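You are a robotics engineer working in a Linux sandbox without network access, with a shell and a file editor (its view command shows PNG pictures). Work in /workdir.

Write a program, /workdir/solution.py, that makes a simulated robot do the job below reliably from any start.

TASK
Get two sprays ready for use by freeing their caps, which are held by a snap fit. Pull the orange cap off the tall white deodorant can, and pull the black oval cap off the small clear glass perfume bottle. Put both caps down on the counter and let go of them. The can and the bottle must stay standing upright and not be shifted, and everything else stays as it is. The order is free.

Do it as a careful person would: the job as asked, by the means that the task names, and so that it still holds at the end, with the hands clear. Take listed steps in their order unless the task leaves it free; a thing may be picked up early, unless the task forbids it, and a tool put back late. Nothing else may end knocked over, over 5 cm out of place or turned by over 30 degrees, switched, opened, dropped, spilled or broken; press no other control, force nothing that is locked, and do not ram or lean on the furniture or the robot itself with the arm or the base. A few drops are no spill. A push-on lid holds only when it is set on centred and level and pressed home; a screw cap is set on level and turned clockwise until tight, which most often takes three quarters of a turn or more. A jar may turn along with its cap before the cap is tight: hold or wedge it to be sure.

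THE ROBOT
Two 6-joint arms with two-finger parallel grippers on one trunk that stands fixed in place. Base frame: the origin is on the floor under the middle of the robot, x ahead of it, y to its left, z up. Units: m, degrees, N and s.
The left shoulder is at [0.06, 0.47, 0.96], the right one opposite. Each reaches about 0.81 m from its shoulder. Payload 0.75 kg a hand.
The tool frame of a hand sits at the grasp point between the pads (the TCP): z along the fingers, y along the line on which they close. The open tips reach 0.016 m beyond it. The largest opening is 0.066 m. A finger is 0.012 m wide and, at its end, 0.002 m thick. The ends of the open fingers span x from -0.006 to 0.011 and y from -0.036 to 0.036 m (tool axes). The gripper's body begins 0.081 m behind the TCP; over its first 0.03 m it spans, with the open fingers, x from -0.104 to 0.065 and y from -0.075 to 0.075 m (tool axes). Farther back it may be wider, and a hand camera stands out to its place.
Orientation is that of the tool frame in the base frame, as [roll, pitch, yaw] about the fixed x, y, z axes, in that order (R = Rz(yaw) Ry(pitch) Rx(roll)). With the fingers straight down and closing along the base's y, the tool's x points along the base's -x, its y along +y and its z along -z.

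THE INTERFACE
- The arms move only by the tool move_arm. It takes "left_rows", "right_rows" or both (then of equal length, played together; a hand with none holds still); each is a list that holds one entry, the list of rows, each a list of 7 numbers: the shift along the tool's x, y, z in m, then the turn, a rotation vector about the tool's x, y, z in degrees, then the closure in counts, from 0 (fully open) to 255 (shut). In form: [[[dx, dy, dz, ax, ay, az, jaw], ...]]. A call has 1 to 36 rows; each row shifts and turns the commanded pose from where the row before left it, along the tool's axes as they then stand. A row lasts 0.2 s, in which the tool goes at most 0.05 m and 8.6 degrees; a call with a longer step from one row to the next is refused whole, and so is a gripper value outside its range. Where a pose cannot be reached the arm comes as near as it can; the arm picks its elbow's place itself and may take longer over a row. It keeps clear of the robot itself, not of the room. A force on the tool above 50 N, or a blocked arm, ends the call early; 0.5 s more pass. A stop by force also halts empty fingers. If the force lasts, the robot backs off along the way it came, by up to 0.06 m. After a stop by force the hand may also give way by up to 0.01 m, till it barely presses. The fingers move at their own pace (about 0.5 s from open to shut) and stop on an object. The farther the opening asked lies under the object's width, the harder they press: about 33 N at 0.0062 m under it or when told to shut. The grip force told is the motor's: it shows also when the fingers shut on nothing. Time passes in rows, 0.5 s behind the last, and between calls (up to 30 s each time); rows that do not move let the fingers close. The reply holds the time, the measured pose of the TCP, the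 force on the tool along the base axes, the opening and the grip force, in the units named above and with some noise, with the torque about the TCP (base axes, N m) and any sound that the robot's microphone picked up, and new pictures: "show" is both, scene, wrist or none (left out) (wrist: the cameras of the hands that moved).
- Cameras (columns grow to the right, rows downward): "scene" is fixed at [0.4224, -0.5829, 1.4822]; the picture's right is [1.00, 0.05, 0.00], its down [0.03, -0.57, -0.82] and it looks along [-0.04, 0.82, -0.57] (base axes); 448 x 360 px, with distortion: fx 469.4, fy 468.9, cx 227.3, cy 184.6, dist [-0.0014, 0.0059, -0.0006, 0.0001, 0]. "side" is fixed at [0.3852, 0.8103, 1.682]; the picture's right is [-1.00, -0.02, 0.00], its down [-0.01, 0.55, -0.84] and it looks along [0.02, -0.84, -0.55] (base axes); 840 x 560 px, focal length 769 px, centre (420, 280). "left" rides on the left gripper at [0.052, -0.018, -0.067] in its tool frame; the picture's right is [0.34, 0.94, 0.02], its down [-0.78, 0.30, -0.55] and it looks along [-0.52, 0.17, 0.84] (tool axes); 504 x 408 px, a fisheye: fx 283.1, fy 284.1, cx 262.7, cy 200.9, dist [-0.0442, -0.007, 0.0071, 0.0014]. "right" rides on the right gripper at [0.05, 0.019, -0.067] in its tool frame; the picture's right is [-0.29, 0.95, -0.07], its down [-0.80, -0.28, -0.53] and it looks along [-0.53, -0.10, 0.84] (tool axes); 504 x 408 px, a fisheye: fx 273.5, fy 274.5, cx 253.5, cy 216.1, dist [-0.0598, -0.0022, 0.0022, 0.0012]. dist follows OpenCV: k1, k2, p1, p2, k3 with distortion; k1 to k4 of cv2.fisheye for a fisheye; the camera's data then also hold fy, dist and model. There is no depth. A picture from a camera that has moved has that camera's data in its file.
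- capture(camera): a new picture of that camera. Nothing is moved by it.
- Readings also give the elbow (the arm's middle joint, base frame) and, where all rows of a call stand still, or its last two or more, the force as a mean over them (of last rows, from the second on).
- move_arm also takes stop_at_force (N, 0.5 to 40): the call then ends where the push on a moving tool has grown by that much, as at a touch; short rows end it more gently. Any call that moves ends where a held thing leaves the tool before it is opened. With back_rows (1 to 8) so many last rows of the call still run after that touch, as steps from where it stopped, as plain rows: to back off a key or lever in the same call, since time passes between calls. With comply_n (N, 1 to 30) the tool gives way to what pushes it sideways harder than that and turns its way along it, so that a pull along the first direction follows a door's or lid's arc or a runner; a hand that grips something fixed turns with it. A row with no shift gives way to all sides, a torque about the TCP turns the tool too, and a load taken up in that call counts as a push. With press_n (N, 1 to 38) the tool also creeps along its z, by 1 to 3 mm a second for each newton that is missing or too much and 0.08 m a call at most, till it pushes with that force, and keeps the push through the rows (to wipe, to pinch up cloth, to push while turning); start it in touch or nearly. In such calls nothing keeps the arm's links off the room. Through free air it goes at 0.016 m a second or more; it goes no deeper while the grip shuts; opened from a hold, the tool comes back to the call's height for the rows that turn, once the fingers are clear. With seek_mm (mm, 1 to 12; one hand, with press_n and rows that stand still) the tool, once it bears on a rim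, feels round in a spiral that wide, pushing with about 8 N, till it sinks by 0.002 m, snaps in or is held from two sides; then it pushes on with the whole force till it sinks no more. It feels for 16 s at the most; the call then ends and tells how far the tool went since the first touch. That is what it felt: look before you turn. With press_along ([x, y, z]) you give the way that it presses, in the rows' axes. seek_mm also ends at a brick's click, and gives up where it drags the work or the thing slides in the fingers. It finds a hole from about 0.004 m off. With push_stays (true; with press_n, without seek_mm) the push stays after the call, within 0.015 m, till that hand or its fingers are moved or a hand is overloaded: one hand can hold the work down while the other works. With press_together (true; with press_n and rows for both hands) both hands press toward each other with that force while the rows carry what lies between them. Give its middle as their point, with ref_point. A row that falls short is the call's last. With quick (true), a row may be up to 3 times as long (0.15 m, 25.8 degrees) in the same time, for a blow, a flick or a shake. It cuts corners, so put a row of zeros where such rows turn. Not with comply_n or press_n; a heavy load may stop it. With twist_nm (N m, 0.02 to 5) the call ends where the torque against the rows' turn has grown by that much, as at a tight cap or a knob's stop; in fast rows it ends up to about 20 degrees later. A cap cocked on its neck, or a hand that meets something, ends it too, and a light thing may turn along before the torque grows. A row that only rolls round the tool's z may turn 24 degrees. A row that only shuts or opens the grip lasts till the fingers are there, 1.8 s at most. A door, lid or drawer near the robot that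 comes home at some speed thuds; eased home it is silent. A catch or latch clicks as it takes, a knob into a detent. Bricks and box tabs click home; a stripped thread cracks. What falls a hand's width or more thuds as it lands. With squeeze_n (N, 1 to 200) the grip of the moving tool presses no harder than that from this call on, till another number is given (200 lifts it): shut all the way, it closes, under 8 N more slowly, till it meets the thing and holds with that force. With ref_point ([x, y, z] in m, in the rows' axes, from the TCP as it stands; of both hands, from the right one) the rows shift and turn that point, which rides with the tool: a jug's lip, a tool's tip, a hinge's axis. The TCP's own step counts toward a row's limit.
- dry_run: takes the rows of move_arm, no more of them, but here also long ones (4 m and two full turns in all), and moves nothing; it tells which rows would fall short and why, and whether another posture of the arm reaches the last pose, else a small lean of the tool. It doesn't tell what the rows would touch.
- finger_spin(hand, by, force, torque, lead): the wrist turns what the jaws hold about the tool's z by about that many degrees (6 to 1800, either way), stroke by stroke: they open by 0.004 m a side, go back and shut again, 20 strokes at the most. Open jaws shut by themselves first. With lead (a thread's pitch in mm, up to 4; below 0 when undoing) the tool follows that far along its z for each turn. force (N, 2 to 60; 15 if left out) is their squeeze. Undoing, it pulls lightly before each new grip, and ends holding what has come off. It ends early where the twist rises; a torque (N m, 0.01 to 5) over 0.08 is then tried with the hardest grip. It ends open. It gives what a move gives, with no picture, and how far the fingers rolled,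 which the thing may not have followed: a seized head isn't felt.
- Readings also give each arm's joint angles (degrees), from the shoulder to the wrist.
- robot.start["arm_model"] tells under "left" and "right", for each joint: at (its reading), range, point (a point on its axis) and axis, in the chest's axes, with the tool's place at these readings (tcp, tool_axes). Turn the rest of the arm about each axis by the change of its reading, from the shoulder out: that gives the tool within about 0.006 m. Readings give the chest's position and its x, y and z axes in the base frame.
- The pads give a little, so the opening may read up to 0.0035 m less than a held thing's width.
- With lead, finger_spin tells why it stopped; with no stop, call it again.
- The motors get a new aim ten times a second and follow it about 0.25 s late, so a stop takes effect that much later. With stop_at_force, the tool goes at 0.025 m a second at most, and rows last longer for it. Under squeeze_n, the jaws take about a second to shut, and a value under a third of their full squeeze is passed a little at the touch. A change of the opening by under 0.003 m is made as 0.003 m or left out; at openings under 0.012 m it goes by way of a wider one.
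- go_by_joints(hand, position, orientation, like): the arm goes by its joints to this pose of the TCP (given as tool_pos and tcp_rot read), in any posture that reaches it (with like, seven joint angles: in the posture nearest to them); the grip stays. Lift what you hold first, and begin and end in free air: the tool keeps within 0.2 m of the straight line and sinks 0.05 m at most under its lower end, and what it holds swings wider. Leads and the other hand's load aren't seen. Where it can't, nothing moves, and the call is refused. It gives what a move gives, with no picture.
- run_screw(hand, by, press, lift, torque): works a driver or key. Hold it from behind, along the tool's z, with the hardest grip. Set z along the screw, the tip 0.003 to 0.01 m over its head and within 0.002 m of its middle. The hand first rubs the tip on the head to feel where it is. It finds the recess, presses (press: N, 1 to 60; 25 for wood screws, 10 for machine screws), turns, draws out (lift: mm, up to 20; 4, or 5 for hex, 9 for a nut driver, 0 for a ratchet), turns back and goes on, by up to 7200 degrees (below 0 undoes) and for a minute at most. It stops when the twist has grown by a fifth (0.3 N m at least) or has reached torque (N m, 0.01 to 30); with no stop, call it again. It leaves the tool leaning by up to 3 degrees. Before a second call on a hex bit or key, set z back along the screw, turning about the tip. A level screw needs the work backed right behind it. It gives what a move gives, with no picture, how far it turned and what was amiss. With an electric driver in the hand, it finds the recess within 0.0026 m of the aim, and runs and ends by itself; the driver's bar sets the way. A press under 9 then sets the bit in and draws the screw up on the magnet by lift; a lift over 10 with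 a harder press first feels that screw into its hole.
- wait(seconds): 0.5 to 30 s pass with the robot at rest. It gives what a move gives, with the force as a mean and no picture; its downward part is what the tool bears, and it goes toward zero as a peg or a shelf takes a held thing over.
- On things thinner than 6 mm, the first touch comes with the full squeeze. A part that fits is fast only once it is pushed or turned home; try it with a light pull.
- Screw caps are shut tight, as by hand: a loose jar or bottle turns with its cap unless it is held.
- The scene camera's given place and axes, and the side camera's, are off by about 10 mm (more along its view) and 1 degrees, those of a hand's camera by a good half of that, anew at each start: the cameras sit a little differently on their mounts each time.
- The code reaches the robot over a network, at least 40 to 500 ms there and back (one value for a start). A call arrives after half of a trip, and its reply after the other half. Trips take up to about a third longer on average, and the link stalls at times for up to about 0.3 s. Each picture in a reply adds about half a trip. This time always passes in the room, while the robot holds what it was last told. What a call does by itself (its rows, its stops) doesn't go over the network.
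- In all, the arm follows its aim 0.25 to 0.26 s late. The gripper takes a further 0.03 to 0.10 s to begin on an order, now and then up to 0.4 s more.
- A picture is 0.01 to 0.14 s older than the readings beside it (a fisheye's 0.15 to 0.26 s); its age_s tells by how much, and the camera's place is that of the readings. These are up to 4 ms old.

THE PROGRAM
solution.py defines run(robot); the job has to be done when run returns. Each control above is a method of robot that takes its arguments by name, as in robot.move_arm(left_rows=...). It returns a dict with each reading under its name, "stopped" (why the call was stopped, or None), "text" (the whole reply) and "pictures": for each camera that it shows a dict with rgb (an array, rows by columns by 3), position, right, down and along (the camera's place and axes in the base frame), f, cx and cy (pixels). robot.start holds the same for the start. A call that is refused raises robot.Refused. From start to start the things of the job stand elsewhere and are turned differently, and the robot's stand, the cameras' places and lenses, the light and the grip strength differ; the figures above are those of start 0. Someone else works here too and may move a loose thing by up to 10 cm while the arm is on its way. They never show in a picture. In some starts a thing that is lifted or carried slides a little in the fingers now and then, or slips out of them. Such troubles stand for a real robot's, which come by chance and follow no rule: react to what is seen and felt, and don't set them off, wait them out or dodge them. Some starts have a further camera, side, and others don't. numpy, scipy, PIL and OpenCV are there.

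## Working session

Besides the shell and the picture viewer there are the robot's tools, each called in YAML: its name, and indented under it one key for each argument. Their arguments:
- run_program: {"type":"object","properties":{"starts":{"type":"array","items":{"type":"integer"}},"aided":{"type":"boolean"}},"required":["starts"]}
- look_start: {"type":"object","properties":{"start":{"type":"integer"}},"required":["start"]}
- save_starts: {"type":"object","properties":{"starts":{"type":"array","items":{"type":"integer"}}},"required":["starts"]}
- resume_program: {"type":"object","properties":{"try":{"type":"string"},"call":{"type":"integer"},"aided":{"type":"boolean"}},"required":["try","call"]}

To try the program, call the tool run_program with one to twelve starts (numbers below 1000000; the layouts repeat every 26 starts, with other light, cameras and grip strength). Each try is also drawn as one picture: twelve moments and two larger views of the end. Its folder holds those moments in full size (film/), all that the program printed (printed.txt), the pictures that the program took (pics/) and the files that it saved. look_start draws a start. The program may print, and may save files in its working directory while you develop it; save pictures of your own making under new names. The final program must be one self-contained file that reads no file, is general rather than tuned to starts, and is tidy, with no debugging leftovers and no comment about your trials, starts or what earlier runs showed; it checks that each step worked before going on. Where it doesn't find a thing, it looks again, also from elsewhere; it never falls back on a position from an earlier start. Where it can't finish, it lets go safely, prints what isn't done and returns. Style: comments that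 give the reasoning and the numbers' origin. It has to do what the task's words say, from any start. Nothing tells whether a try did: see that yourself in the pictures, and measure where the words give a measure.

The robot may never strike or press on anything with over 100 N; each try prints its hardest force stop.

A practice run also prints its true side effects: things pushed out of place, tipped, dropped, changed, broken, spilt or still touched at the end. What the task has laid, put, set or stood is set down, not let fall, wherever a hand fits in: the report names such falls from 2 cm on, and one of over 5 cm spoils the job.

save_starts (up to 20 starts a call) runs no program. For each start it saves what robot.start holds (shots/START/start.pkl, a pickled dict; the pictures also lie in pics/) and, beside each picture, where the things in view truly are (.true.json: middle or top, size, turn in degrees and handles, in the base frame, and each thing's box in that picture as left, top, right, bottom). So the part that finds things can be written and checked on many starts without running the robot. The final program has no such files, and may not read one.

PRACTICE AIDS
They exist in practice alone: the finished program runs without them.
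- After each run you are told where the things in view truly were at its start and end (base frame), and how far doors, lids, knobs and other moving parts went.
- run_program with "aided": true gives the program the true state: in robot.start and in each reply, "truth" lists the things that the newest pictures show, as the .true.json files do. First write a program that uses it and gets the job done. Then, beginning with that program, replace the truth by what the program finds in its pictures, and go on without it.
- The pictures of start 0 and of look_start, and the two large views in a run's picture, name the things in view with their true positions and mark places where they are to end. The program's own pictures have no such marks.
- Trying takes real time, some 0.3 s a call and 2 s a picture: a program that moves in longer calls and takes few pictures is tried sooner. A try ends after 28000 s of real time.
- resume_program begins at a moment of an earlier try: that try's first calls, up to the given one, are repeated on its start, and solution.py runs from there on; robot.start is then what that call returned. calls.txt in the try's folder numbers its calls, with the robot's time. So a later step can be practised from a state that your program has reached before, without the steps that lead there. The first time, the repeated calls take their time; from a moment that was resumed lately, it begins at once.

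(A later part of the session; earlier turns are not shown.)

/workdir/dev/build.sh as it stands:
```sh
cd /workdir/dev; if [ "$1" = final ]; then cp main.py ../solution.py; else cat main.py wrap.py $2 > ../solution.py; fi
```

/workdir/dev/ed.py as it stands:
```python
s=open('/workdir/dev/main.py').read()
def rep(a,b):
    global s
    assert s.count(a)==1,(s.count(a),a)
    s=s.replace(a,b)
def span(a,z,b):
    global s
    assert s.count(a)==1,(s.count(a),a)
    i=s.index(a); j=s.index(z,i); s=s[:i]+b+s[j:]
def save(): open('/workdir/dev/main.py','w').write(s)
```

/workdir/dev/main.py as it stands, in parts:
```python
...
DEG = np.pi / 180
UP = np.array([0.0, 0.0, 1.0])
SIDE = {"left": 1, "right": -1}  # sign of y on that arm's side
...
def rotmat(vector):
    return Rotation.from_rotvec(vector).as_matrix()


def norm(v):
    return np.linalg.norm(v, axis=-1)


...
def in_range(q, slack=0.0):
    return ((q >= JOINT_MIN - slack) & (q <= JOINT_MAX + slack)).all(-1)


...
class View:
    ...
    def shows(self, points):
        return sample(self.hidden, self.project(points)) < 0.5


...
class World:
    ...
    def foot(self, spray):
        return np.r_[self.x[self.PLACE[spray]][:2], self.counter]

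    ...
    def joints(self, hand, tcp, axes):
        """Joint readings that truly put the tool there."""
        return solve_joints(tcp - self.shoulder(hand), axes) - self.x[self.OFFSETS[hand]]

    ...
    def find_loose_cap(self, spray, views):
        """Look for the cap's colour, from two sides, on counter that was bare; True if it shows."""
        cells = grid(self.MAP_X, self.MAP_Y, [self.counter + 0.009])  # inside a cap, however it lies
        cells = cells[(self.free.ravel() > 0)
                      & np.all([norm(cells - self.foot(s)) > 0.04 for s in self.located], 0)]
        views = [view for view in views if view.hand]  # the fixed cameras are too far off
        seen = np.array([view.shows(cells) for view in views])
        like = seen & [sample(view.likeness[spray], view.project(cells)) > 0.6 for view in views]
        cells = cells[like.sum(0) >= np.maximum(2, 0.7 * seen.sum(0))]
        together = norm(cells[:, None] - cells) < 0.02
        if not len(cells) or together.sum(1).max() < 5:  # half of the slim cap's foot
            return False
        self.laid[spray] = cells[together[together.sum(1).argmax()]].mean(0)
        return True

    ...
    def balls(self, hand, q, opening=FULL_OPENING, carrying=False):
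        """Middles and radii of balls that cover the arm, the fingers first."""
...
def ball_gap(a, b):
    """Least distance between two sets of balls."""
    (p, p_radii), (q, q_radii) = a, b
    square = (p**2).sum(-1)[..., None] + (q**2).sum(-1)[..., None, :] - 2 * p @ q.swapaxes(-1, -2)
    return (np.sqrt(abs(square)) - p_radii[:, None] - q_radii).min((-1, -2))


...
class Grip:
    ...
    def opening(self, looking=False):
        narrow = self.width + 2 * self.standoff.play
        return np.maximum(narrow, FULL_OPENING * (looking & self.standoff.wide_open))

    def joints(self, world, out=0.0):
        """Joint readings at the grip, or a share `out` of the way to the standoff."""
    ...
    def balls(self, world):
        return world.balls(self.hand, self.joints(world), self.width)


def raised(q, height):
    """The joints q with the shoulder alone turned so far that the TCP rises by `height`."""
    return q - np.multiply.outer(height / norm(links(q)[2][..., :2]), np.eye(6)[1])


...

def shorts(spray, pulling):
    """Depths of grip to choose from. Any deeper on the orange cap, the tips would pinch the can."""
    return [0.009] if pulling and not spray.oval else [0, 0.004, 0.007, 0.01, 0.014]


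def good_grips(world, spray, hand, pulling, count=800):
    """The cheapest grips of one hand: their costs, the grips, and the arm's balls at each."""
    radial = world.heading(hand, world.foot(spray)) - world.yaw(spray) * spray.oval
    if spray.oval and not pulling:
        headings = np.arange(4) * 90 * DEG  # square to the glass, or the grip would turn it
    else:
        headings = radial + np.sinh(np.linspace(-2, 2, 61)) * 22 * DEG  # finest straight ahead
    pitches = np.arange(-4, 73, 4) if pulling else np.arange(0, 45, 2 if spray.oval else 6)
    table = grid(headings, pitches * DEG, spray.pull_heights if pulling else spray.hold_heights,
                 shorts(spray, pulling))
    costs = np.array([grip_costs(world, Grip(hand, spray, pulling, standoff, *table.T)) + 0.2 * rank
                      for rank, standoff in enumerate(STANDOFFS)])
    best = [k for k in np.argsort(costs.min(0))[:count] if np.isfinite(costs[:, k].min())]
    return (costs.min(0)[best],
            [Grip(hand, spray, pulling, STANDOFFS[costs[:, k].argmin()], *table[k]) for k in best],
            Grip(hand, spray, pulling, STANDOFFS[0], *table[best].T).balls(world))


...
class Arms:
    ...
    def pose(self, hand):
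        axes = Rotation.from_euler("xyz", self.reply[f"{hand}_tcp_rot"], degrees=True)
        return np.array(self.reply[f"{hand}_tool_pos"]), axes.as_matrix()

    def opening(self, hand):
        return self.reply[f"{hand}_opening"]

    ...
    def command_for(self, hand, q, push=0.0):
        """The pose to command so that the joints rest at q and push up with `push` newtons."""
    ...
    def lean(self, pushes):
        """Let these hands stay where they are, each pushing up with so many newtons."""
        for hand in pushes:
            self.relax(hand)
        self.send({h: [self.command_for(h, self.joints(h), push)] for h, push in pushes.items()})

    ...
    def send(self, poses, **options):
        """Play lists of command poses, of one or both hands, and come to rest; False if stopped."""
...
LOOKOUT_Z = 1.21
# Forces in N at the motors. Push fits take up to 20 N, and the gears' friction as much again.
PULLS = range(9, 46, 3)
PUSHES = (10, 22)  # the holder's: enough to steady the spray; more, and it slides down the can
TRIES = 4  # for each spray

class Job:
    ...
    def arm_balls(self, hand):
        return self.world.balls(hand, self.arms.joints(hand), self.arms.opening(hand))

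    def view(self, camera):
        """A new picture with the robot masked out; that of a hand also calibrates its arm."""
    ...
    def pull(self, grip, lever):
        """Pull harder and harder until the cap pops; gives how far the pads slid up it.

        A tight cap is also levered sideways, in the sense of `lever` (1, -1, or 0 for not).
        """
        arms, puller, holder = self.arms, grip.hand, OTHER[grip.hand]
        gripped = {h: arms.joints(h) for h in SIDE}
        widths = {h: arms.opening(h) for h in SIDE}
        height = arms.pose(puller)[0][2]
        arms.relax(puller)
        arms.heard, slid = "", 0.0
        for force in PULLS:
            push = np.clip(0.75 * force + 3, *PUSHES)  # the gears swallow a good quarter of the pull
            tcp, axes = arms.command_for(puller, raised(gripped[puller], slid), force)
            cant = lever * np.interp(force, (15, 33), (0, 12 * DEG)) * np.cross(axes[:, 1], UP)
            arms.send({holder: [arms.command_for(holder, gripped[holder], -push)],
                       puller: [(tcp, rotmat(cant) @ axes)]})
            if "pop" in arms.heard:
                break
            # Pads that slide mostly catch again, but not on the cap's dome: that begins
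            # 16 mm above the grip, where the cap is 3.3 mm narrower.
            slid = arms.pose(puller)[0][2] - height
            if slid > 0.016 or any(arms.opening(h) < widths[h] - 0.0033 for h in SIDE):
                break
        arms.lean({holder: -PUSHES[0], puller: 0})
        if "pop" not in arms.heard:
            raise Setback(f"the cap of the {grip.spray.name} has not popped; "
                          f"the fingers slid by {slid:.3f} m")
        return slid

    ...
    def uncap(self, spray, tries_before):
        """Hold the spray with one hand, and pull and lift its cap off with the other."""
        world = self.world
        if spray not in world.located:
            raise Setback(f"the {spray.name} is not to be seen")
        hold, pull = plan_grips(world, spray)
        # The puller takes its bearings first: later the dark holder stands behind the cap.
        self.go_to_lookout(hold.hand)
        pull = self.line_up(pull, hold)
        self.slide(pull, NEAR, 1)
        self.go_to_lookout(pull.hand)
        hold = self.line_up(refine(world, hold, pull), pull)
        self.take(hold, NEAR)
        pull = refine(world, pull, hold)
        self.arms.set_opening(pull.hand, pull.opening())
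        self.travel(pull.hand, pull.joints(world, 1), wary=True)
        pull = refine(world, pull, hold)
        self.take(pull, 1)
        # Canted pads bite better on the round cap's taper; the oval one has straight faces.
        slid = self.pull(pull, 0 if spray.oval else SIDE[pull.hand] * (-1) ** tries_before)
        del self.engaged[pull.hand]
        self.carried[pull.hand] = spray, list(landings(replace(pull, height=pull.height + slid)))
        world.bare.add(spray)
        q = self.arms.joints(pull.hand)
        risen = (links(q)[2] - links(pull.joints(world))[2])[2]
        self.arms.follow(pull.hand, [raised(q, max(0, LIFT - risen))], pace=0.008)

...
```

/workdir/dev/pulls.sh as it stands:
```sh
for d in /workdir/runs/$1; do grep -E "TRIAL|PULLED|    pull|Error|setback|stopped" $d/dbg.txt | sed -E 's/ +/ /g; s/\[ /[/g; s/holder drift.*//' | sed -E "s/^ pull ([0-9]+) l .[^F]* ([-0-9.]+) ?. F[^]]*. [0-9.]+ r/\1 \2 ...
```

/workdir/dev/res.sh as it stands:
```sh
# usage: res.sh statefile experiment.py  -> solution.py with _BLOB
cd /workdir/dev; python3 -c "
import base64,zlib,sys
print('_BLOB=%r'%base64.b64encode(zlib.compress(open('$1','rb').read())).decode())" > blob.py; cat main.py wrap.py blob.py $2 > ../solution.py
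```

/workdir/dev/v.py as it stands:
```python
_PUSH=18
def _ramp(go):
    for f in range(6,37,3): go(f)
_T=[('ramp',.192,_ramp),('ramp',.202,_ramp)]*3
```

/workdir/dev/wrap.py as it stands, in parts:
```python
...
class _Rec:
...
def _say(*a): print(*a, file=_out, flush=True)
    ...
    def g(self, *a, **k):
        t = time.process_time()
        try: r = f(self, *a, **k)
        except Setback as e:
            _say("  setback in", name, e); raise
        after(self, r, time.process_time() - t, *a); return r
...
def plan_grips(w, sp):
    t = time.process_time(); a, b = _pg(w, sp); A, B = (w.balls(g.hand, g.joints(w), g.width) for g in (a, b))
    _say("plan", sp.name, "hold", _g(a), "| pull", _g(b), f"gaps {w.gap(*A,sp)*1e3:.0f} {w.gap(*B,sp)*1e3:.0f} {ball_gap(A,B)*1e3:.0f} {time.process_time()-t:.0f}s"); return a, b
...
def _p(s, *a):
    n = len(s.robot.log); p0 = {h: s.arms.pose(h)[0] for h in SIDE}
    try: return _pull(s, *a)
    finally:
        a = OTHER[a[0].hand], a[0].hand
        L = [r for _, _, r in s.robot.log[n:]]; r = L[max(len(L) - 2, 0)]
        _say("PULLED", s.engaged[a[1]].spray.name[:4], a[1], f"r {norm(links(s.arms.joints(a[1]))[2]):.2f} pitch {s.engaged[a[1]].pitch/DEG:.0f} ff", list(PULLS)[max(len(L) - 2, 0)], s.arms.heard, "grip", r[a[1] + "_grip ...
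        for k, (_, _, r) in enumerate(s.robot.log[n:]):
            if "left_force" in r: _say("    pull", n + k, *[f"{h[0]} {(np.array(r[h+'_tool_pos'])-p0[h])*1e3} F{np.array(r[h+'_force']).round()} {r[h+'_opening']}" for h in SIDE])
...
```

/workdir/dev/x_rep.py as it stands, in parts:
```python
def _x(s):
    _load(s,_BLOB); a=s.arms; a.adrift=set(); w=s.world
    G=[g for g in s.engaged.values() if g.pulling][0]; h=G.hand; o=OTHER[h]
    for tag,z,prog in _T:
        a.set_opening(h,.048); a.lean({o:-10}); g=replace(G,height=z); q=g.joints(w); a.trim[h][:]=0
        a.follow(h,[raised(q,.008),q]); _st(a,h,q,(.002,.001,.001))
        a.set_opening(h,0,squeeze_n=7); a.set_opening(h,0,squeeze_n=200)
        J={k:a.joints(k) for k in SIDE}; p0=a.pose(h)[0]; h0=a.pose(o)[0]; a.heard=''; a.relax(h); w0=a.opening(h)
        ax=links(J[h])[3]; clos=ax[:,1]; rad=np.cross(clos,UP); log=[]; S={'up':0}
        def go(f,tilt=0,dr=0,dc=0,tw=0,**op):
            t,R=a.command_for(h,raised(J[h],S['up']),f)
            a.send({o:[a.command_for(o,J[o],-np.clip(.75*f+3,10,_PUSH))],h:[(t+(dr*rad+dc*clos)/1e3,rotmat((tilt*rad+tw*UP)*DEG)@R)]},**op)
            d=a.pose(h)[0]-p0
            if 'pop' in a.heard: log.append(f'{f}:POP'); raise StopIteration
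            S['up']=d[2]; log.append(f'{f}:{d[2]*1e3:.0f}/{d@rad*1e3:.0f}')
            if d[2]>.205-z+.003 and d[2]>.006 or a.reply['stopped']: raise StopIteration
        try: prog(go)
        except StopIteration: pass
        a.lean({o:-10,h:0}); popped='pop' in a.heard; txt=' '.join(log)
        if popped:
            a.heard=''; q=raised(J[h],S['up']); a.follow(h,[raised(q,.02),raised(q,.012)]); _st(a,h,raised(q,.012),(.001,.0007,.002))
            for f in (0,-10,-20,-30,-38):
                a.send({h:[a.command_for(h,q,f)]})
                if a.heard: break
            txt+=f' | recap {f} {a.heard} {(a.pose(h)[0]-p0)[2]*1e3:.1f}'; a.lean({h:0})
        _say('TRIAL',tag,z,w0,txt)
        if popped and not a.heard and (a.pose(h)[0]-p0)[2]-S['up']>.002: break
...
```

resume_program:
  try: "019_start1055"
  call: 90

```text
start 1055: the program ran to its end; ended at 293 s after 70 calls; force stops 0; side effects: deodorant is still touched; deodorant/cap is still touched; picture: runs/039_start1055/film.png
truly, at the start (base frame, m): deodorant can middle [0.432, -0.012, 0.951], turned -176.0 degrees; small perfume bottle middle [0.434, -0.094, 0.887], turned -85.0 degrees; deodorant cap middle [0.432, -0.012, 1.053], turned -176.0 degrees; black perfume cap middle [0.434, -0.094, 0.934], turned -85.0 degrees; nail brush middle [0.579, 0.23, 0.873], turned -91.0 degrees; hairbrush middle [0.579, -0.012, 0.876], turned -51.0 degrees
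truly, at the end (base frame, m): deodorant can middle [0.43, -0.01, 0.951], turned -179.0 degrees; small perfume bottle middle [0.436, -0.093, 0.887], turned -85.0 degrees; deodorant cap middle [0.425, -0.017, 1.055], turned -171.0 degrees; small perfume button middle [0.436, -0.093, 0.926], slid to -0.0 (shut 0.0, open 0.003); black perfume cap middle [0.354, -0.057, 0.879], turned -79.0 degrees; hairbrush middle [0.579, -0.012, 0.876], turned -51.0 degrees; comb middle [0.706, -0.021, 0.858], turned -73.0 degrees; nail brush middle [0.579, 0.23, 0.873], turned -91.0 degrees; yellow sponge middle [0.612, -0.238, 0.869]; lid middle [0.758, -0.215, 0.904], turned -49.0 degrees; clay mask jar middle [0.758, -0.215, 0.881], turned -49.0 degrees; top vanity drawer middle [0.566, 0.32, 0.74], slid to 0.0 (shut 0.0, open 0.575); hair dryer middle [0.752, 0.234, 0.885], turned -150.0 degrees; electric toothbrush middle [0.874, -0.001, 0.95], turned -88.0 degrees; toothbrush charger middle [0.874, -0.001, 0.871], turned -88.0 degrees; green brush head middle [0.872, -0.001, 1.055], turned -88.0 degrees
truly, parts that move: small perfume button slides from 0 (shut) to 3 (open) mm: -0 at the start, -0 to -0 on the way, -0 at the end; top vanity drawer slides from 0 (shut) to 575 (open) mm: 0 at the start, 0 to 0 on the way, 0 at the end
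```

```bash
cd /workdir/dev && sh pulls.sh '039*'
```

```text
TRIAL ramp 0.192 0.0361 6:0/0 9:0/-1 12:1/-0 15:1/-0 18:3/1 21:4/1 24:5/2 27:5/2 30:8/3 33:POP | recap -20 snap 6.2
TRIAL ramp 0.202 0.0334 6:0/-0 9:0/-0 12:POP | recap -30 snap -1.1
TRIAL ramp 0.192 0.0354 6:0/-0 9:0/-0 12:1/-1 15:1/0 18:2/0 21:7/2 24:7/3 27:8/3 30:POP | recap -38 10.7
```

```bash
cd /workdir/dev; sed -i '$d' v.py; echo "_T=[('ramp',z,_ramp) for z in (.204,.207,.202,.210,.200,.198,.196)]" >> v.py; sh res.sh ../runs/026_start9/state88.pkl "x_rep.py v.py"
```

```text
(no output)
```

resume_program:
  try: "026_start9"
  call: 88

```text
start 9: the program ran to its end; ended at 363 s after 111 calls; force stops 0; side effects: deodorant is still touched; picture: runs/040_start9/film.png
truly, at the start (base frame, m): deodorant can middle [0.373, 0.188, 0.955], turned -163.0 degrees; small perfume bottle middle [0.44, -0.059, 0.892], turned -77.0 degrees; deodorant cap middle [0.373, 0.188, 1.057], turned -163.0 degrees; black perfume cap middle [0.44, -0.059, 0.939], turned -77.0 degrees; nail brush middle [0.586, 0.236, 0.877], turned -128.0 degrees
truly, at the end (base frame, m): deodorant can middle [0.379, 0.178, 0.957], turned -163.0 degrees; small perfume bottle middle [0.441, -0.06, 0.892], turned -78.0 degrees; deodorant cap middle [0.402, 0.174, 1.057], turned -166.0 degrees; black perfume cap middle [0.374, 0.009, 0.883], turned -56.0 degrees; nail brush middle [0.586, 0.236, 0.877], turned -128.0 degrees; small perfume button middle [0.441, -0.06, 0.93], slid to -0.0 (shut 0.0, open 0.003); hairbrush middle [0.619, 0.031, 0.88], turned -95.0 degrees; comb middle [0.744, -0.015, 0.862], turned -98.0 degrees; hair dryer middle [0.763, 0.22, 0.889], turned -152.0 degrees
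truly, parts that move: small perfume button slides from 0 (shut) to 3 (open) mm: -0 at the start, -0 to -0 on the way, -0 at the end
```

```bash
cd /workdir/dev && sh pulls.sh '040*'; sh res.sh ../runs/037_start2082/state98.pkl "x_rep.py v.py"
```

```text
TRIAL ramp 0.204 0.0346 6:0/0 9:0/0 12:0/0 15:1/0 18:1/0 21:1/1 24:1/1 27:3/2 30:4/3 33:6/3
 !! 35 stopped in row 3 (left hand): the held thing left the tool; the commanded pose is now the measured one
TRIAL ramp 0.207 0.0335 6:0/0 9:0/0 12:0/0 15:0/0 18:0/0 21:1/1 24:2/1 27:2/1 30:5/1 33:37/-1
TRIAL ramp 0.202 0.0352 6:0/-0 9:0/0 12:0/0 15:1/0 18:2/1 21:2/1 24:3/1 27:5/2 30:6/2
TRIAL ramp 0.21 0.0338 6:0/0 9:0/0 12:1/1 15:1/1 18:1/1 21:2/2 24:2/2 27:4/3 30:6/3 33:10/3
 !! 85 stopped in row 3 (left hand): the held thing left the tool; the commanded pose is now the measured one
TRIAL ramp 0.2 0.0338 6:0/0 9:1/-0 12:1/0 15:2/0 18:2/1 21:2/1 24:22/1
 !! 93 stopped in row 2 (left hand): the held thing left the tool; the commanded pose is now the measured one
TRIAL ramp 0.198 0.0 6:1/0 9:1/1 12:5/1 15:12/0
TRIAL ramp 0.196 0.0002 6:0/0 9:0/0 12:3/0 15:10/2 18:21/-1
```

resume_program:
  try: "037_start2082"
  call: 98

```text
start 2082: the program ran to its end; ended at 337 s after 82 calls; force stops 0; side effects: deodorant is still touched; deodorant/cap is still touched; picture: runs/041_start2082/film.png
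truly, at the start (base frame, m): deodorant can middle [0.368, 0.006, 0.953], turned -83.0 degrees; small perfume bottle middle [0.463, -0.147, 0.89], turned -86.0 degrees; deodorant cap middle [0.368, 0.006, 1.055], turned -83.0 degrees; black perfume cap middle [0.463, -0.147, 0.937], turned -86.0 degrees
truly, at the end (base frame, m): deodorant can middle [0.364, 0.006, 0.953], turned -82.0 degrees; small perfume bottle middle [0.465, -0.148, 0.89], turned -86.0 degrees; deodorant cap middle [0.368, 0.007, 1.08], turned -71.0 degrees; small perfume button middle [0.465, -0.148, 0.928], slid to -0.0 (shut 0.0, open 0.003); black perfume cap middle [0.633, 0.047, 0.881], turned -61.0 degrees; hairbrush middle [0.611, -0.069, 0.878], turned -31.0 degrees; nail brush middle [0.678, 0.169, 0.875], turned -110.0 degrees; top vanity drawer middle [0.622, 0.254, 0.742], slid to 0.0 (shut 0.0, open 0.575); yellow sponge middle [0.616, -0.306, 0.872]; comb middle [0.763, -0.138, 0.86], turned -103.0 degrees
truly, parts that move: small perfume button slides from 0 (shut) to 3 (open) mm: -0 at the start, -0 to -0 on the way, -0 at the end; top vanity drawer slides from 0 (shut) to 575 (open) mm: 0 at the start, 0 to 0 on the way, 0 at the end
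```

```bash
cd /workdir/dev && sh pulls.sh '041*'
```

```text
TRIAL ramp 0.204 0.0329 6:0/0 9:0/-0 12:POP | recap -38 0.2
TRIAL ramp 0.207 0.0331 6:6/-0
TRIAL ramp 0.202 0.0346 6:0/0 9:6/1 12:16/-1
TRIAL ramp 0.21 0.0326 6:3/1 9:5/1 12:18/0
TRIAL ramp 0.2 0.0343 6:6/1 9:9/0
TRIAL ramp 0.198 0.0353 6:0/0 9:4/1 12:13/1
TRIAL ramp 0.196 0.036 6:3/1 9:10/2 12:22/-0
```

```bash
cd /workdir/dev; cat > yawtab.py <<'EOF'
import pickle,glob,json,re,numpy as np,os
from scipy.spatial.transform import Rotation as R
Y={}
for k in range(26):
    for f in glob.glob(f'/workdir/shots/{k}/pics/*.true.json'):
        j=json.load(open(f)); j=j if isinstance(j,list) else j.get('things',j)
        for t in j:
            if t['name']=='deodorant can': Y[k]=t['yaw']
C=pickle.load(open('yt.pkl','rb')) if os.path.exists('yt.pkl') else {}
for d in sorted(glob.glob('/workdir/runs/*')):
    if d in C or not os.path.exists(d+'/log.pkl') or int(d.split('/')[-1][:3])<12: continue
    C[d]=None; L=pickle.load(open(d+'/log.pkl','rb'))
    if L[0][2]['clock']>1: continue
    n=int(d.split('start')[1]); L=[x for x in L if x[0]=='move_arm']
    for i,(_,kw,r) in enumerate(L):
        hs=[h for h in('left','right') if h+'_rows' in kw and kw.get('squeeze_n')==200 and .032<r[h+'_opening']<.039 and r[h+'_tool_pos'][2]>1.0]
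        if hs:
            h=hs[0]; A=R.from_euler('xyz',r[h+'_tcp_rot'],degrees=True).as_matrix(); c=np.degrees(np.arctan2(A[1,1],A[0,1]))
            k=i+1
            while k<len(L) and 'left_rows' in L[k][1] and 'right_rows' in L[k][1] and not L[k][2].get('heard'): k+=1
            p=np.array(r[h+'_tool_pos'])-[.06,.47 if h=='left' else -.47,0]; u=p[:2]/np.linalg.norm(p[:2])
            C[d]=((c-Y[n%26])%180,d.split('/')[-1],n%26,h[0],round(np.degrees(np.arcsin(-A[2,2]))),r[h+'_grip_force'],k-i,L[k][2].get('heard'),[round(x[2][h+'_opening']*1e3,1) for x in L[i:k+1]][:7]); break
pickle.dump(C,open('yt.pkl','wb'))
for v in sorted(v for v in C.values() if v): print(f'{v[0]:4.0f}',*v[1:])
EOF
python3 yawtab.py | sed 's/_start/_/; s/, / /g'
```

```text
Traceback (most recent call last):
  File "/workdir/dev/yawtab.py", line 22, in <module>
    C[d]=((c-Y[n%26])%180,d.split('/')[-1],n%26,h[0],round(np.degrees(np.arcsin(-A[2,2]))),r[h+'_grip_force'],k-i,L[k][2].get('heard'),[round(x[2][h+'_opening']*1e3,1) for x in L[i:k+1]][:7]); break
                                                                                                                  ~^^^
IndexError: list index out of range
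```

```bash
cd /workdir/dev && sed -i 's/while k<len(L) and/while k<len(L)-1 and/' yawtab.py && python3 yawtab.py | sed 's/_start/_/; s/, / /g'
```

```text
   3 018_1065 25 l 73 23.6 4 pop [38.0 38.0 38.0 38.0 38.0]
  12 018_1062 22 r 61 31.3 5 pop [36.4 36.4 36.4 36.4 36.4 36.4]
  13 019_18 18 r 46 30.7 2 pop [36.3 36.3 35.5]
  26 026_19 19 r 51 32.5 1 pop [36.1 36.1]
  38 017_6 6 l 70 21.9 10 None [37.6 37.6 37.6 37.6 37.6 37.6 37.6]
  39 037_2086 6 l 66 28.1 7 pop [36.8 36.8 36.8 36.8 36.8 36.8 36.8]
  41 013_9 9 l 58 29.5 11 None [37.8 37.8 37.8 37.8 37.8 37.8 37.4]
  41 012_9 9 l 58 27.5 11 pop [35.6 35.6 35.6 35.4 34.9 34.8 32.8]
  46 026_9 9 l 71 28.4 13 None [37.2 37.2 37.2 37.2 37.2 37.1 37.1]
  53 018_1053 13 r 62 31.2 3 pop [36.5 36.5 36.5 36.5]
  54 017_2 2 r 69 32.5 3 pop [36.0 36.0 36.0 36.0]
  55 037_2082 2 r 69 28.3 11 None [35.5 35.0 34.6 34.3 33.6 33.6 33.6]
  56 017_11 11 r 47 29.3 3 pop [36.2 36.2 36.2 36.2]
  64 019_20 20 r 45 26.9 5 pop [36.7 36.5 36.5 36.5 35.8 35.6]
  70 026_14 14 l 44 22.5 1 pop [37.5 37.5]
  74 017_5 5 l 72 31.5 8 pop [36.7 36.7 36.7 36.7 36.7 36.7 36.7]
  75 037_2085 5 l 73 32.4 8 pop [36.7 36.7 36.7 36.7 36.7 36.7 36.7]
  84 026_24 24 l 53 30.5 2 pop [35.0 35.3 35.0]
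  85 026_21 21 l 57 31.8 3 pop [35.9 35.9 35.5 35.5]
 101 012_0 0 r 48 32.4 6 pop [35.3 35.3 35.3 35.3 35.3 35.3 35.3]
 102 037_2080 0 r 48 19.3 2 pop [37.5 37.5 37.5]
 111 017_3 3 l 59 21.3 6 None [38.1 38.1 38.1 38.1 38.1 38.1 51.0]
 111 037_2083 3 l 51 30.9 6 pop [37.1 37.1 37.1 37.1 37.1 37.1 37.1]
 113 012_7 7 r 53 32.4 8 None [35.5 35.5 35.5 35.4 35.2 34.3 27.0]
 127 017_10 10 r 55 25.4 5 pop [35.5 35.5 35.5 35.5 35.5 35.5]
 130 026_1055 15 r 58 31.9 2 pop [35.9 35.0 34.7]
 130 019_1055 15 r 58 31.9 7 None [35.7 35.4 35.0 35.0 35.0 34.7 34.5]
 131 018_1055 15 r 54 31.9 4 None [36.1 35.0 34.3 34.0 51.1]
 133 014_9 9 r 19 29.3 10 None [35.4 35.4 35.4 35.4 35.3 35.0 34.1]
 141 037_2084 4 r 53 21.1 1 pop [37.4 37.4]
 141 012_4 4 r 48 24.6 3 pop [34.3 34.3 34.3 34.3]
 151 017_8 8 l 49 31.9 4 pop [36.6 36.6 36.6 36.6 36.6]
 154 037_2081 1 r 58 29.2 5 pop [36.7 36.7 36.7 36.7 36.5 36.5]
 154 017_1 1 r 58 20.5 3 pop [36.8 36.8 36.8 36.8]
 155 019_1057 17 l 64 27.3 5 pop [36.9 36.9 36.9 36.9 36.9 36.9]
 155 018_1057 17 l 73 28.0 4 pop [37.4 37.4 37.4 37.4 37.4]
 155 019_1056 16 l 75 32.3 4 pop [36.8 36.8 36.8 36.8 36.8]
 157 018_1056 16 l 46 32.1 5 pop [35.6 35.6 35.6 35.6 35.6 35.6]
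 179 013_7 7 l 71 32.9 4 pop [37.7 37.7 37.7 37.7 37.7]
 179 026_23 23 l 43 30.4 4 pop [36.7 36.7 36.7 36.7 36.7]
 179 037_2087 7 l 67 31.4 6 pop [37.8 37.8 37.8 37.8 37.8 37.4 37.4]
```

```bash
cd /workdir/dev && python3 - <<'EOF'
s=open('x_rep.py').read()
s=s.replace("g=replace(G,height=z); q=g.joints(w); a.trim[h][:]=0\n","""g=replace(G,height=z,heading=G.heading+tag*DEG); q=g.joints(w); a.trim[h][:]=0
        gap=ball_gap(g.balls(w),s.arm_balls(o))
        if not(gap>.003 and in_range(q)): _say('TRIAL no',tag,gap); continue
""")
open('x_rep.py','w').write(s)
EOF
sed -i '$d' v.py; echo "_T=[(d,.192,_ramp) for d in (-46,44,-46)]" >> v.py; sh res.sh ../runs/026_start9/state88.pkl "x_rep.py v.py"
```

```text
(no output)
```

resume_program:
  try: "026_start9"
  call: 88

```text
start 9: the program ran to its end; ended at 282 s after 56 calls; force stops 0; side effects: deodorant is still touched; deodorant/cap is still touched; picture: runs/042_start9/film.png
truly, at the start (base frame, m): deodorant can middle [0.373, 0.188, 0.955], turned -163.0 degrees; small perfume bottle middle [0.44, -0.059, 0.892], turned -77.0 degrees; deodorant cap middle [0.373, 0.188, 1.057], turned -163.0 degrees; black perfume cap middle [0.44, -0.059, 0.939], turned -77.0 degrees; nail brush middle [0.586, 0.236, 0.877], turned -128.0 degrees
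truly, at the end (base frame, m): deodorant can middle [0.37, 0.184, 0.955], turned -162.0 degrees; small perfume bottle middle [0.441, -0.06, 0.892], turned -78.0 degrees; deodorant cap middle [0.371, 0.182, 1.058], turned -152.0 degrees; black perfume cap middle [0.374, 0.009, 0.883], turned -56.0 degrees; nail brush middle [0.586, 0.236, 0.877], turned -128.0 degrees; small perfume button middle [0.441, -0.06, 0.93], slid to -0.0 (shut 0.0, open 0.003); hairbrush middle [0.619, 0.031, 0.88], turned -95.0 degrees; hair dryer middle [0.763, 0.22, 0.889], turned -152.0 degrees; comb middle [0.744, -0.015, 0.862], turned -98.0 degrees
truly, parts that move: small perfume button slides from 0 (shut) to 3 (open) mm: -0 at the start, -0 to -0 on the way, -0 at the end
```

```bash
cd /workdir/dev && sh pulls.sh '042*'; sed -i '$d' v.py; echo "_T=[(d,.192,_ramp) for d in (50,-40,50)]" >> v.py; sh res.sh ../runs/019_start1055/state90.pkl "x_rep.py v.py"
```

```text
TRIAL -46 0.192 0.0372 6:0/0 9:0/0 12:0/0 15:0/0 18:0/0 21:1/0 24:2/1 27:3/2 30:3/2 33:9/4 36:14/3
TRIAL 44 0.192 0.0374 6:0/0 9:0/0 12:0/1 15:1/1 18:1/1 21:1/1 24:1/2 27:1/2 30:2/2 33:3/3 36:4/4
TRIAL -46 0.192 0.0353 6:0/-0 9:0/-0 12:0/-0 15:0/0 18:0/0 21:1/1 24:2/1 27:2/2 30:3/2 33:8/3 36:20/2
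```

resume_program:
  try: "019_start1055"
  call: 90

```text
start 1055: the program ran to its end; ended at 265 s after 45 calls; force stops 2, the hardest at 50 N; side effects: deodorant is still touched; deodorant/cap is still touched; picture: runs/043_start1055/film.png
truly, at the start (base frame, m): deodorant can middle [0.432, -0.012, 0.951], turned -176.0 degrees; small perfume bottle middle [0.434, -0.094, 0.887], turned -85.0 degrees; deodorant cap middle [0.432, -0.012, 1.053], turned -176.0 degrees; black perfume cap middle [0.434, -0.094, 0.934], turned -85.0 degrees; nail brush middle [0.579, 0.23, 0.873], turned -91.0 degrees; hairbrush middle [0.579, -0.012, 0.876], turned -51.0 degrees
truly, at the end (base frame, m): deodorant can middle [0.429, 0.003, 0.952], turned 179.0 degrees; small perfume bottle middle [0.436, -0.093, 0.887], turned -85.0 degrees; deodorant cap middle [0.427, 0.014, 1.054], turned -179.0 degrees; small perfume button middle [0.436, -0.093, 0.926], slid to -0.0 (shut 0.0, open 0.003); black perfume cap middle [0.354, -0.057, 0.879], turned -79.0 degrees; hairbrush middle [0.579, -0.012, 0.876], turned -51.0 degrees; nail brush middle [0.579, 0.23, 0.873], turned -91.0 degrees; comb middle [0.706, -0.021, 0.858], turned -73.0 degrees; yellow sponge middle [0.612, -0.238, 0.869]; lid middle [0.758, -0.215, 0.904], turned -49.0 degrees; clay mask jar middle [0.758, -0.215, 0.881], turned -49.0 degrees; top vanity drawer middle [0.566, 0.32, 0.74], slid to 0.0 (shut 0.0, open 0.575); hair dryer middle [0.752, 0.234, 0.885], turned -150.0 degrees; green brush head middle [0.872, -0.001, 1.055], turned -88.0 degrees; electric toothbrush middle [0.874, -0.001, 0.95], turned -88.0 degrees
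truly, parts that move: small perfume button slides from 0 (shut) to 3 (open) mm: -0 at the start, -0 to -0 on the way, -0 at the end; top vanity drawer slides from 0 (shut) to 575 (open) mm: 0 at the start, 0 to 0 on the way, 0 at the end
```

```bash
cd /workdir/dev && sh pulls.sh '043*'
```

```text
 !! 13 stops so far: 1, the hardest at 50 N | stopped in row 3 (right hand): the force on the tool passed its limit at 50 N (the readings are from after the stop); the co
TRIAL 50 0.192 0.0373 6:0/-0 9:1/-0 12:2/-0 15:2/1 18:8/2 21:10/2 24:10/3
 !! 31 stops so far: 2, the hardest at 50 N | stopped in row 3 (right hand): the force on the tool passed its limit at 50 N (the readings are from after the stop); the co
TRIAL -40 0.192 0.0359 6:1/-1 9:5/-1 12:6/-1 15:3/-0 18:7/-1 21:7/-0 24:8/-0 27:11/1
 !! 44 stops so far: 2, the hardest at 50 N | stopped in row 3 (right hand): the held thing left the tool; the commanded pose is now the measured one
TRIAL 50 0.192 0.0357 6:0/2 9:6/-0 12:18/-1
```

```bash
cd /workdir/dev; python3 - <<'EOF'
import pickle,glob
for d in sorted(glob.glob('/workdir/runs/037*')+glob.glob('/workdir/runs/026*')):
    L=[x for x in pickle.load(open(d+'/log.pkl','rb')) if x[0]=='move_arm']; s=d[-9:]
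    for i,(_,kw,r) in enumerate(L):
        if kw.get('squeeze_n')==200:
            h='left' if 'left_rows' in kw else 'right'; p=L[i-1][2]
            s+=f" | {h[0]} {p[h+'_opening']*1e3:.1f}@{p[h+'_grip_force']:.0f} {r[h+'_opening']*1e3:.1f}@{r[h+'_grip_force']:.0f}"
    print(s)
EOF
```

```text
start1055 | r 22.1@9 21.4@31 | l 28.5@5 27.8@32 | l 42.8@6 42.1@32 | r 36.6@6 35.9@32
6_start14 | r 22.4@7 21.8@22 | l 17.4@6 16.8@22 | r 43.7@6 43.1@22 | l 37.8@6 37.5@22
6_start19 | r 22.0@9 21.5@32 | l 17.2@7 16.6@29 | l 44.1@8 43.6@32 | r 36.8@8 36.1@32
6_start21 | l 22.2@9 21.5@32 | r 17.5@5 16.8@33 | r 43.7@5 42.9@32 | l 36.7@5 35.9@32
6_start23 | l 35.7@8 35.2@31 | r 18.3@8 17.7@30 | r 44.9@8 44.2@30 | l 37.4@7 36.7@30
6_start24 | l 35.8@9 35.3@32 | r 18.0@8 17.3@31 | r 43.9@7 43.4@32 | l 35.8@6 35.0@30
26_start9 | r 21.6@7 21.0@29 | l 17.3@8 16.8@30 | r 43.3@8 42.8@28 | l 37.9@6 37.2@28 | r 42.5@8 42.1@29 | l 37.3@8 36.8@28
start2080 | r 22.3@6 21.9@19 | l 25.3@6 25.1@19 | l 43.7@6 43.0@19 | r 38.0@6 37.5@19
start2081 | r 22.2@8 21.5@29 | l 19.2@8 18.7@31 | l 43.5@8 43.0@29 | r 37.5@5 36.7@29
start2082 | r 22.3@6 21.6@27 | l 16.8@6 16.1@27 | l 43.7@5 43.0@28 | r 36.0@6 35.5@28 | l 43.7@8 43.2@29 | r 41.0@8 36.5@29
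start2083 | r 22.3@5 21.5@31 | l 17.4@8 16.5@29 | r 45.2@6 44.4@32 | l 37.7@6 37.1@31
start2084 | r 22.2@6 21.8@21 | l 20.0@6 19.6@22 | l 43.7@6 43.3@22 | r 38.1@6 37.4@21
start2085 | r 22.2@9 21.5@31 | l 18.3@8 17.9@32 | r 44.9@7 44.5@31 | l 37.4@6 36.7@32
start2086 | r 22.3@8 21.6@30 | l 16.8@7 16.1@28 | r 43.5@5 42.8@29 | l 37.5@5 36.8@28
start2087 | r 22.2@9 21.5@33 | l 17.5@8 16.8@34 | r 44.5@9 43.7@32 | l 38.2@8 37.8@31
```

```bash
cd /workdir/dev; cat > e.py <<'EOF'
from ed import *
span('def shorts(spray, pulling):','def good_grips','''def shorts(spray, pulling):
    """Depths of grip to choose from; the pads reach from -4 to 16 mm."""
    if spray.oval:
        return [0, 0.004, 0.007, 0.01, 0.014]
    # Any deeper, the puller's tips would pinch the can, and the can would roll off the holder's pads.
    return [0.009] if pulling else [0.006, 0.01, 0.014]


''')
span('        arms.heard, slid = "", 0.0','        arms.lean({holder','''        arms.heard, slid, force = "", 0.0, FIRST_PULL
        for step in range(PULL_STEPS):
            push = np.clip(0.6 * force + 3, *PUSHES)  # the holder's friction does the rest
            tcp, axes = arms.command_for(puller, raised(gripped[puller], slid), force)
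            cant = lever * np.clip(2 * (step - 2), 0, 12) * DEG * np.cross(axes[:, 1], UP)
            arms.send({holder: [arms.command_for(holder, gripped[holder], -push)],
                       puller: [(tcp, rotmat(cant) @ axes)]})
            if "pop" in arms.heard:
                break
            # Pads that slide mostly catch again. Stop before they can reach the cap's dome,
            # some 16 mm above the lowest grip: from there they would fly off.
            slip = arms.pose(puller)[0][2] - height - slid
            slid += slip
            if (grip.height + slid + slip > max(grip.spray.pull_heights) + 0.016
                    or any(arms.opening(h) < widths[h] - 0.0035 for h in SIDE)):
                break
            force += PULL_RISE * (slip < 0.002)
''')
rep('''# Forces in N at the motors. Push fits take up to 20 N, and the gears' friction as much again.
PULLS = range(9, 46, 3)
''','''# Forces in N at the motors. Push fits take up to 20 N, and the gears' friction as much again.
FIRST_PULL, PULL_RISE, PULL_STEPS = 9, 3, 14
''')
rep('''        hold, pull = plan_grips(world, spray)
''','''        hold, pull = plan_grips(world, spray)
        if tries_before % 2 and not spray.oval:  # a thin cap may bind where it is squeezed low down
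            pull = replace(pull, height=pull.height + 0.008)
''')
rep('(-1) ** tries_before)','(-1) ** (tries_before // 2))')
rep('TRIES = 4','TRIES = 5')
save()
EOF
python3 e.py; sed -i 's/list(PULLS)\[max(len(L) - 2, 0)\]/9 + 3 * (len(L) - 2)/' wrap.py
cat > e.py <<'EOF'
from ed import *
span('''        cells = cells[(self.free.ravel() > 0)''','''        views = [view for view in views if view.hand]''','''        # A cap that was set down may have toppled; one that slipped may have rolled.
        start, reach = (self.laid[spray], 0.07) if spray in self.laid else (self.foot(spray), 0.25)
        cells = cells[(self.free.ravel() > 0.01) & (norm(cells - start) < reach)
                      & np.all([norm(cells - self.foot(s)) > 0.035 for s in self.located], 0)]
''')
rep('''        seen = np.array([view.shows(cells) for view in views])''','''        if not len(cells):
            return False
        seen = np.array([view.shows(cells) for view in views])''')
save()
EOF
python3 e.py; sh build.sh dev
```

```text
(no output)
```

run_program:
  starts: [2082,9,1055,2088,2089,2090]

```text
start 2082: the program ran to its end; ended at 253 s after 122 calls; force stops 0; side effects: none; picture: runs/044_start2082/film.png
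truly, at the start (base frame, m): deodorant can middle [0.368, 0.006, 0.953], turned -83.0 degrees; small perfume bottle middle [0.463, -0.147, 0.89], turned -86.0 degrees; deodorant cap middle [0.368, 0.006, 1.055], turned -83.0 degrees; black perfume cap middle [0.463, -0.147, 0.937], turned -86.0 degrees
truly, at the end (base frame, m): deodorant can middle [0.368, 0.005, 0.953], turned -82.0 degrees; small perfume bottle middle [0.463, -0.146, 0.89], turned -86.0 degrees; deodorant button middle [0.368, 0.005, 1.056], slid to -0.0 (shut 0.0, open 0.003); small perfume button middle [0.463, -0.146, 0.928], slid to -0.0 (shut 0.0, open 0.003); deodorant cap middle [0.395, -0.211, 0.876], turned -94.0 degrees; black perfume cap middle [0.5, -0.244, 0.881], turned -87.0 degrees; yellow sponge middle [0.616, -0.306, 0.872]
truly, parts that move: left vanity cupboard door turns from 0 (shut) to 108 (open) degrees: 0 at the start, 0 to 0 on the way, 0 at the end; mirror light button slides from 0 (shut) to 3 (open) mm: -0 at the start, -0 to -0 on the way, -0 at the end; make-up mirror head turns from 0 (shut) to 45 (open) degrees: 0 at the start, 0 to 0 on the way, 0 at the end; small perfume button slides from 0 (shut) to 3 (open) mm: -0 at the start, -0 to -0 on the way, -0 at the end; top vanity drawer slides from 0 (shut) to 575 (open) mm: 0 at the start, 0 to 0 on the way, 0 at the end; deodorant button slides from 0 (shut) to 3 (open) mm: -0 at the start, -0 to -0 on the way, -0 at the end

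start 9: the program ran to its end; ended at 265 s after 130 calls; force stops 0; side effects: none; picture: runs/044_start9/film.png
truly, at the start (base frame, m): deodorant can middle [0.373, 0.188, 0.955], turned -163.0 degrees; small perfume bottle middle [0.44, -0.059, 0.892], turned -77.0 degrees; deodorant cap middle [0.373, 0.188, 1.057], turned -163.0 degrees; black perfume cap middle [0.44, -0.059, 0.939], turned -77.0 degrees; nail brush middle [0.586, 0.236, 0.877], turned -128.0 degrees
truly, at the end (base frame, m): deodorant can middle [0.373, 0.189, 0.955], turned -163.0 degrees; small perfume bottle middle [0.444, -0.06, 0.892], turned -78.0 degrees; deodorant button middle [0.373, 0.189, 1.058], slid to -0.0 (shut 0.0, open 0.003); small perfume button middle [0.444, -0.06, 0.93], slid to -0.0 (shut 0.0, open 0.003); deodorant cap middle [0.518, 0.321, 0.878], turned -148.0 degrees; nail brush middle [0.586, 0.236, 0.877], turned -128.0 degrees; black perfume cap middle [0.376, 0.01, 0.883], turned -57.0 degrees; yellow sponge middle [0.605, -0.246, 0.874]
truly, parts that move: toothbrush button slides from 0 (shut) to 2 (open) mm: -0 at the start, -0 to -0 on the way, -0 at the end; mirror light button slides from 0 (shut) to 3 (open) mm: -0 at the start, -0 to -0 on the way, -0 at the end; left vanity cupboard door turns from 0 (shut) to 108 (open) degrees: 0 at the start, 0 to 0 on the way, 0 at the end; top vanity drawer slides from 0 (shut) to 575 (open) mm: 0 at the start, 0 to 0 on the way, 0 at the end; small perfume button slides from 0 (shut) to 3 (open) mm: -0 at the start, -0 to -0 on the way, -0 at the end; second vanity drawer slides from 0 (shut) to 575 (open) mm: 0 at the start, 0 to 0 on the way, 0 at the end; third vanity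 drawer slides from 0 (shut) to 575 (open) mm: 0 at the start, 0 to 0 on the way, 0 at the end; deodorant button slides from 0 (shut) to 3 (open) mm: -0 at the start, -0 to -0 on the way, -0 at the end

start 1055: the program ran to its end; ended at 268 s after 136 calls; force stops 0; side effects: none; picture: runs/044_start1055/film.png
truly, at the start (base frame, m): deodorant can middle [0.432, -0.012, 0.951], turned -176.0 degrees; small perfume bottle middle [0.434, -0.094, 0.887], turned -85.0 degrees; deodorant cap middle [0.432, -0.012, 1.053], turned -176.0 degrees; black perfume cap middle [0.434, -0.094, 0.934], turned -85.0 degrees; nail brush middle [0.579, 0.23, 0.873], turned -91.0 degrees; hairbrush middle [0.579, -0.012, 0.876], turned -51.0 degrees
truly, at the end (base frame, m): deodorant can middle [0.432, -0.011, 0.951], turned -176.0 degrees; small perfume bottle middle [0.436, -0.095, 0.887], turned -84.0 degrees; deodorant button middle [0.432, -0.011, 1.054], slid to -0.0 (shut 0.0, open 0.003); small perfume button middle [0.436, -0.095, 0.926], slid to -0.0 (shut 0.0, open 0.003); deodorant cap middle [0.45, -0.203, 0.874], turned 177.0 degrees; black perfume cap middle [0.336, -0.086, 0.879], turned -80.0 degrees; nail brush middle [0.579, 0.23, 0.873], turned -91.0 degrees; yellow sponge middle [0.612, -0.238, 0.869]
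truly, parts that move: left vanity cupboard door turns from 0 (shut) to 108 (open) degrees: 0 at the start, 0 to 0 on the way, 0 at the end; toothbrush button slides from 0 (shut) to 2 (open) mm: -0 at the start, -0 to -0 on the way, -0 at the end; small perfume button slides from 0 (shut) to 3 (open) mm: -0 at the start, -0 to -0 on the way, -0 at the end; dryer switch slides from 0 (shut) to 16 (open) mm: -0 at the start, -0 to -0 on the way, -0 at the end; top vanity drawer slides from 0 (shut) to 575 (open) mm: 0 at the start, 0 to 0 on the way, 0 at the end; deodorant button slides from 0 (shut) to 3 (open) mm: -0 at the start, -0 to -0 on the way, -0 at the end

start 2088: the program ran to its end; ended at 241 s after 123 calls; force stops 0; side effects: none; picture: runs/044_start2088/film.png
truly, at the start (base frame, m): deodorant can middle [0.389, -0.004, 0.964], turned 67.0 degrees; small perfume bottle middle [0.458, -0.192, 0.9], turned -97.0 degrees; deodorant cap middle [0.389, -0.004, 1.066], turned 67.0 degrees; black perfume cap middle [0.458, -0.192, 0.947], turned -97.0 degrees
truly, at the end (base frame, m): deodorant can middle [0.391, -0.004, 0.964], turned 67.0 degrees; small perfume bottle middle [0.46, -0.194, 0.9], turned -97.0 degrees; deodorant button middle [0.391, -0.004, 1.067], slid to -0.0 (shut 0.0, open 0.003); small perfume button middle [0.46, -0.194, 0.939], slid to -0.0 (shut 0.0, open 0.003); black perfume cap middle [0.4, -0.195, 0.878], turned -170.0 degrees; deodorant cap middle [0.415, 0.113, 0.887], turned 73.0 degrees; yellow sponge middle [0.602, -0.38, 0.883]
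truly, parts that move: toothbrush button slides from 0 (shut) to 2 (open) mm: -0 at the start, -0 to -0 on the way, -0 at the end; left vanity cupboard door turns from 0 (shut) to 108 (open) degrees: 0 at the start, 0 to 0 on the way, 0 at the end; top vanity drawer slides from 0 (shut) to 575 (open) mm: 0 at the start, 0 to 0 on the way, 0 at the end; small perfume button slides from 0 (shut) to 3 (open) mm: -0 at the start, -0 to -0 on the way, -0 at the end; second vanity drawer slides from 0 (shut) to 575 (open) mm: 0 at the start, 0 to 0 on the way, 0 at the end; deodorant button slides from 0 (shut) to 3 (open) mm: -0 at the start, -0 to -0 on the way, -0 at the end

start 2089: the program ran to its end; ended at 277 s after 127 calls; force stops 0; side effects: none; picture: runs/044_start2089/film.png
truly, at the start (base frame, m): deodorant can middle [0.373, 0.188, 0.955], turned -163.0 degrees; small perfume bottle middle [0.44, -0.059, 0.892], turned -77.0 degrees; deodorant cap middle [0.373, 0.188, 1.057], turned -163.0 degrees; black perfume cap middle [0.44, -0.059, 0.939], turned -77.0 degrees; nail brush middle [0.586, 0.236, 0.877], turned -128.0 degrees
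truly, at the end (base frame, m): deodorant can middle [0.373, 0.187, 0.955], turned -163.0 degrees; small perfume bottle middle [0.442, -0.06, 0.892], turned -77.0 degrees; deodorant button middle [0.373, 0.187, 1.058], slid to -0.0 (shut 0.0, open 0.003); small perfume button middle [0.442, -0.06, 0.93], slid to -0.0 (shut 0.0, open 0.003); black perfume cap middle [0.377, 0.009, 0.883], turned -57.0 degrees; deodorant cap middle [0.488, 0.308, 0.878], turned -163.0 degrees; nail brush middle [0.586, 0.236, 0.877], turned -128.0 degrees
truly, parts that move: toothbrush button slides from 0 (shut) to 2 (open) mm: -0 at the start, -0 to -0 on the way, -0 at the end; left vanity cupboard door turns from 0 (shut) to 108 (open) degrees: 0 at the start, 0 to 0 on the way, 0 at the end; top vanity drawer slides from 0 (shut) to 575 (open) mm: 0 at the start, 0 to 0 on the way, 0 at the end; small perfume button slides from 0 (shut) to 3 (open) mm: -0 at the start, -0 to -0 on the way, -0 at the end; second vanity drawer slides from 0 (shut) to 575 (open) mm: 0 at the start, 0 to 0 on the way, 0 at the end; dryer switch slides from 0 (shut) to 16 (open) mm: -0 at the start, -0 to -0 on the way, -0 at the end; third vanity drawer slides from 0 (shut) to 575 (open) mm: 0 at the start, 0 to 0 on the way, 0 at the end; deodorant button slides from 0 (shut) to 3 (open) mm: -0 at the start, -0 to -0 on the way, -0 at the end

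start 2090: the program ran to its end; ended at 294 s after 131 calls; force stops 0; side effects: none; picture: runs/044_start2090/film.png
truly, at the start (base frame, m): deodorant can middle [0.477, -0.009, 0.955], turned 6.0 degrees; small perfume bottle middle [0.436, -0.124, 0.892], turned -108.0 degrees; deodorant cap middle [0.477, -0.009, 1.057], turned 6.0 degrees; black perfume cap middle [0.436, -0.124, 0.939], turned -108.0 degrees; hairbrush middle [0.576, -0.128, 0.881], turned -88.0 degrees; yellow sponge middle [0.584, -0.322, 0.874]
truly, at the end (base frame, m): deodorant can middle [0.477, -0.01, 0.955], turned 7.0 degrees; small perfume bottle middle [0.437, -0.13, 0.892], turned -108.0 degrees; deodorant button middle [0.477, -0.01, 1.058], slid to -0.0 (shut 0.0, open 0.003); small perfume button middle [0.437, -0.13, 0.93], slid to -0.0 (shut 0.0, open 0.003); black perfume cap middle [0.47, -0.25, 0.883], turned -97.0 degrees; deodorant cap middle [0.381, -0.317, 0.878], turned -10.0 degrees; hairbrush middle [0.576, -0.128, 0.881], turned -88.0 degrees; nail brush middle [0.604, 0.208, 0.878], turned -123.0 degrees
truly, parts that move: toothbrush button slides from 0 (shut) to 2 (open) mm: -0 at the start, -0 to -0 on the way, -0 at the end; top vanity drawer slides from 0 (shut) to 575 (open) mm: 0 at the start, 0 to 0 on the way, 0 at the end; mirror light button slides from 0 (shut) to 3 (open) mm: -0 at the start, -0 to -0 on the way, -0 at the end; make-up mirror head turns from 0 (shut) to 45 (open) degrees: 0 at the start, 0 to 0 on the way, 0 at the end; small perfume button slides from 0 (shut) to 3 (open) mm: -0 at the start, -0 to -0 on the way, -0 at the end; second vanity drawer slides from 0 (shut) to 575 (open) mm: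 0 at the start, 0 to 0 on the way, 0 at the end; deodorant button slides from 0 (shut) to 3 (open) mm: -0 at the start, -0 to -0 on the way, -0 at the end
```

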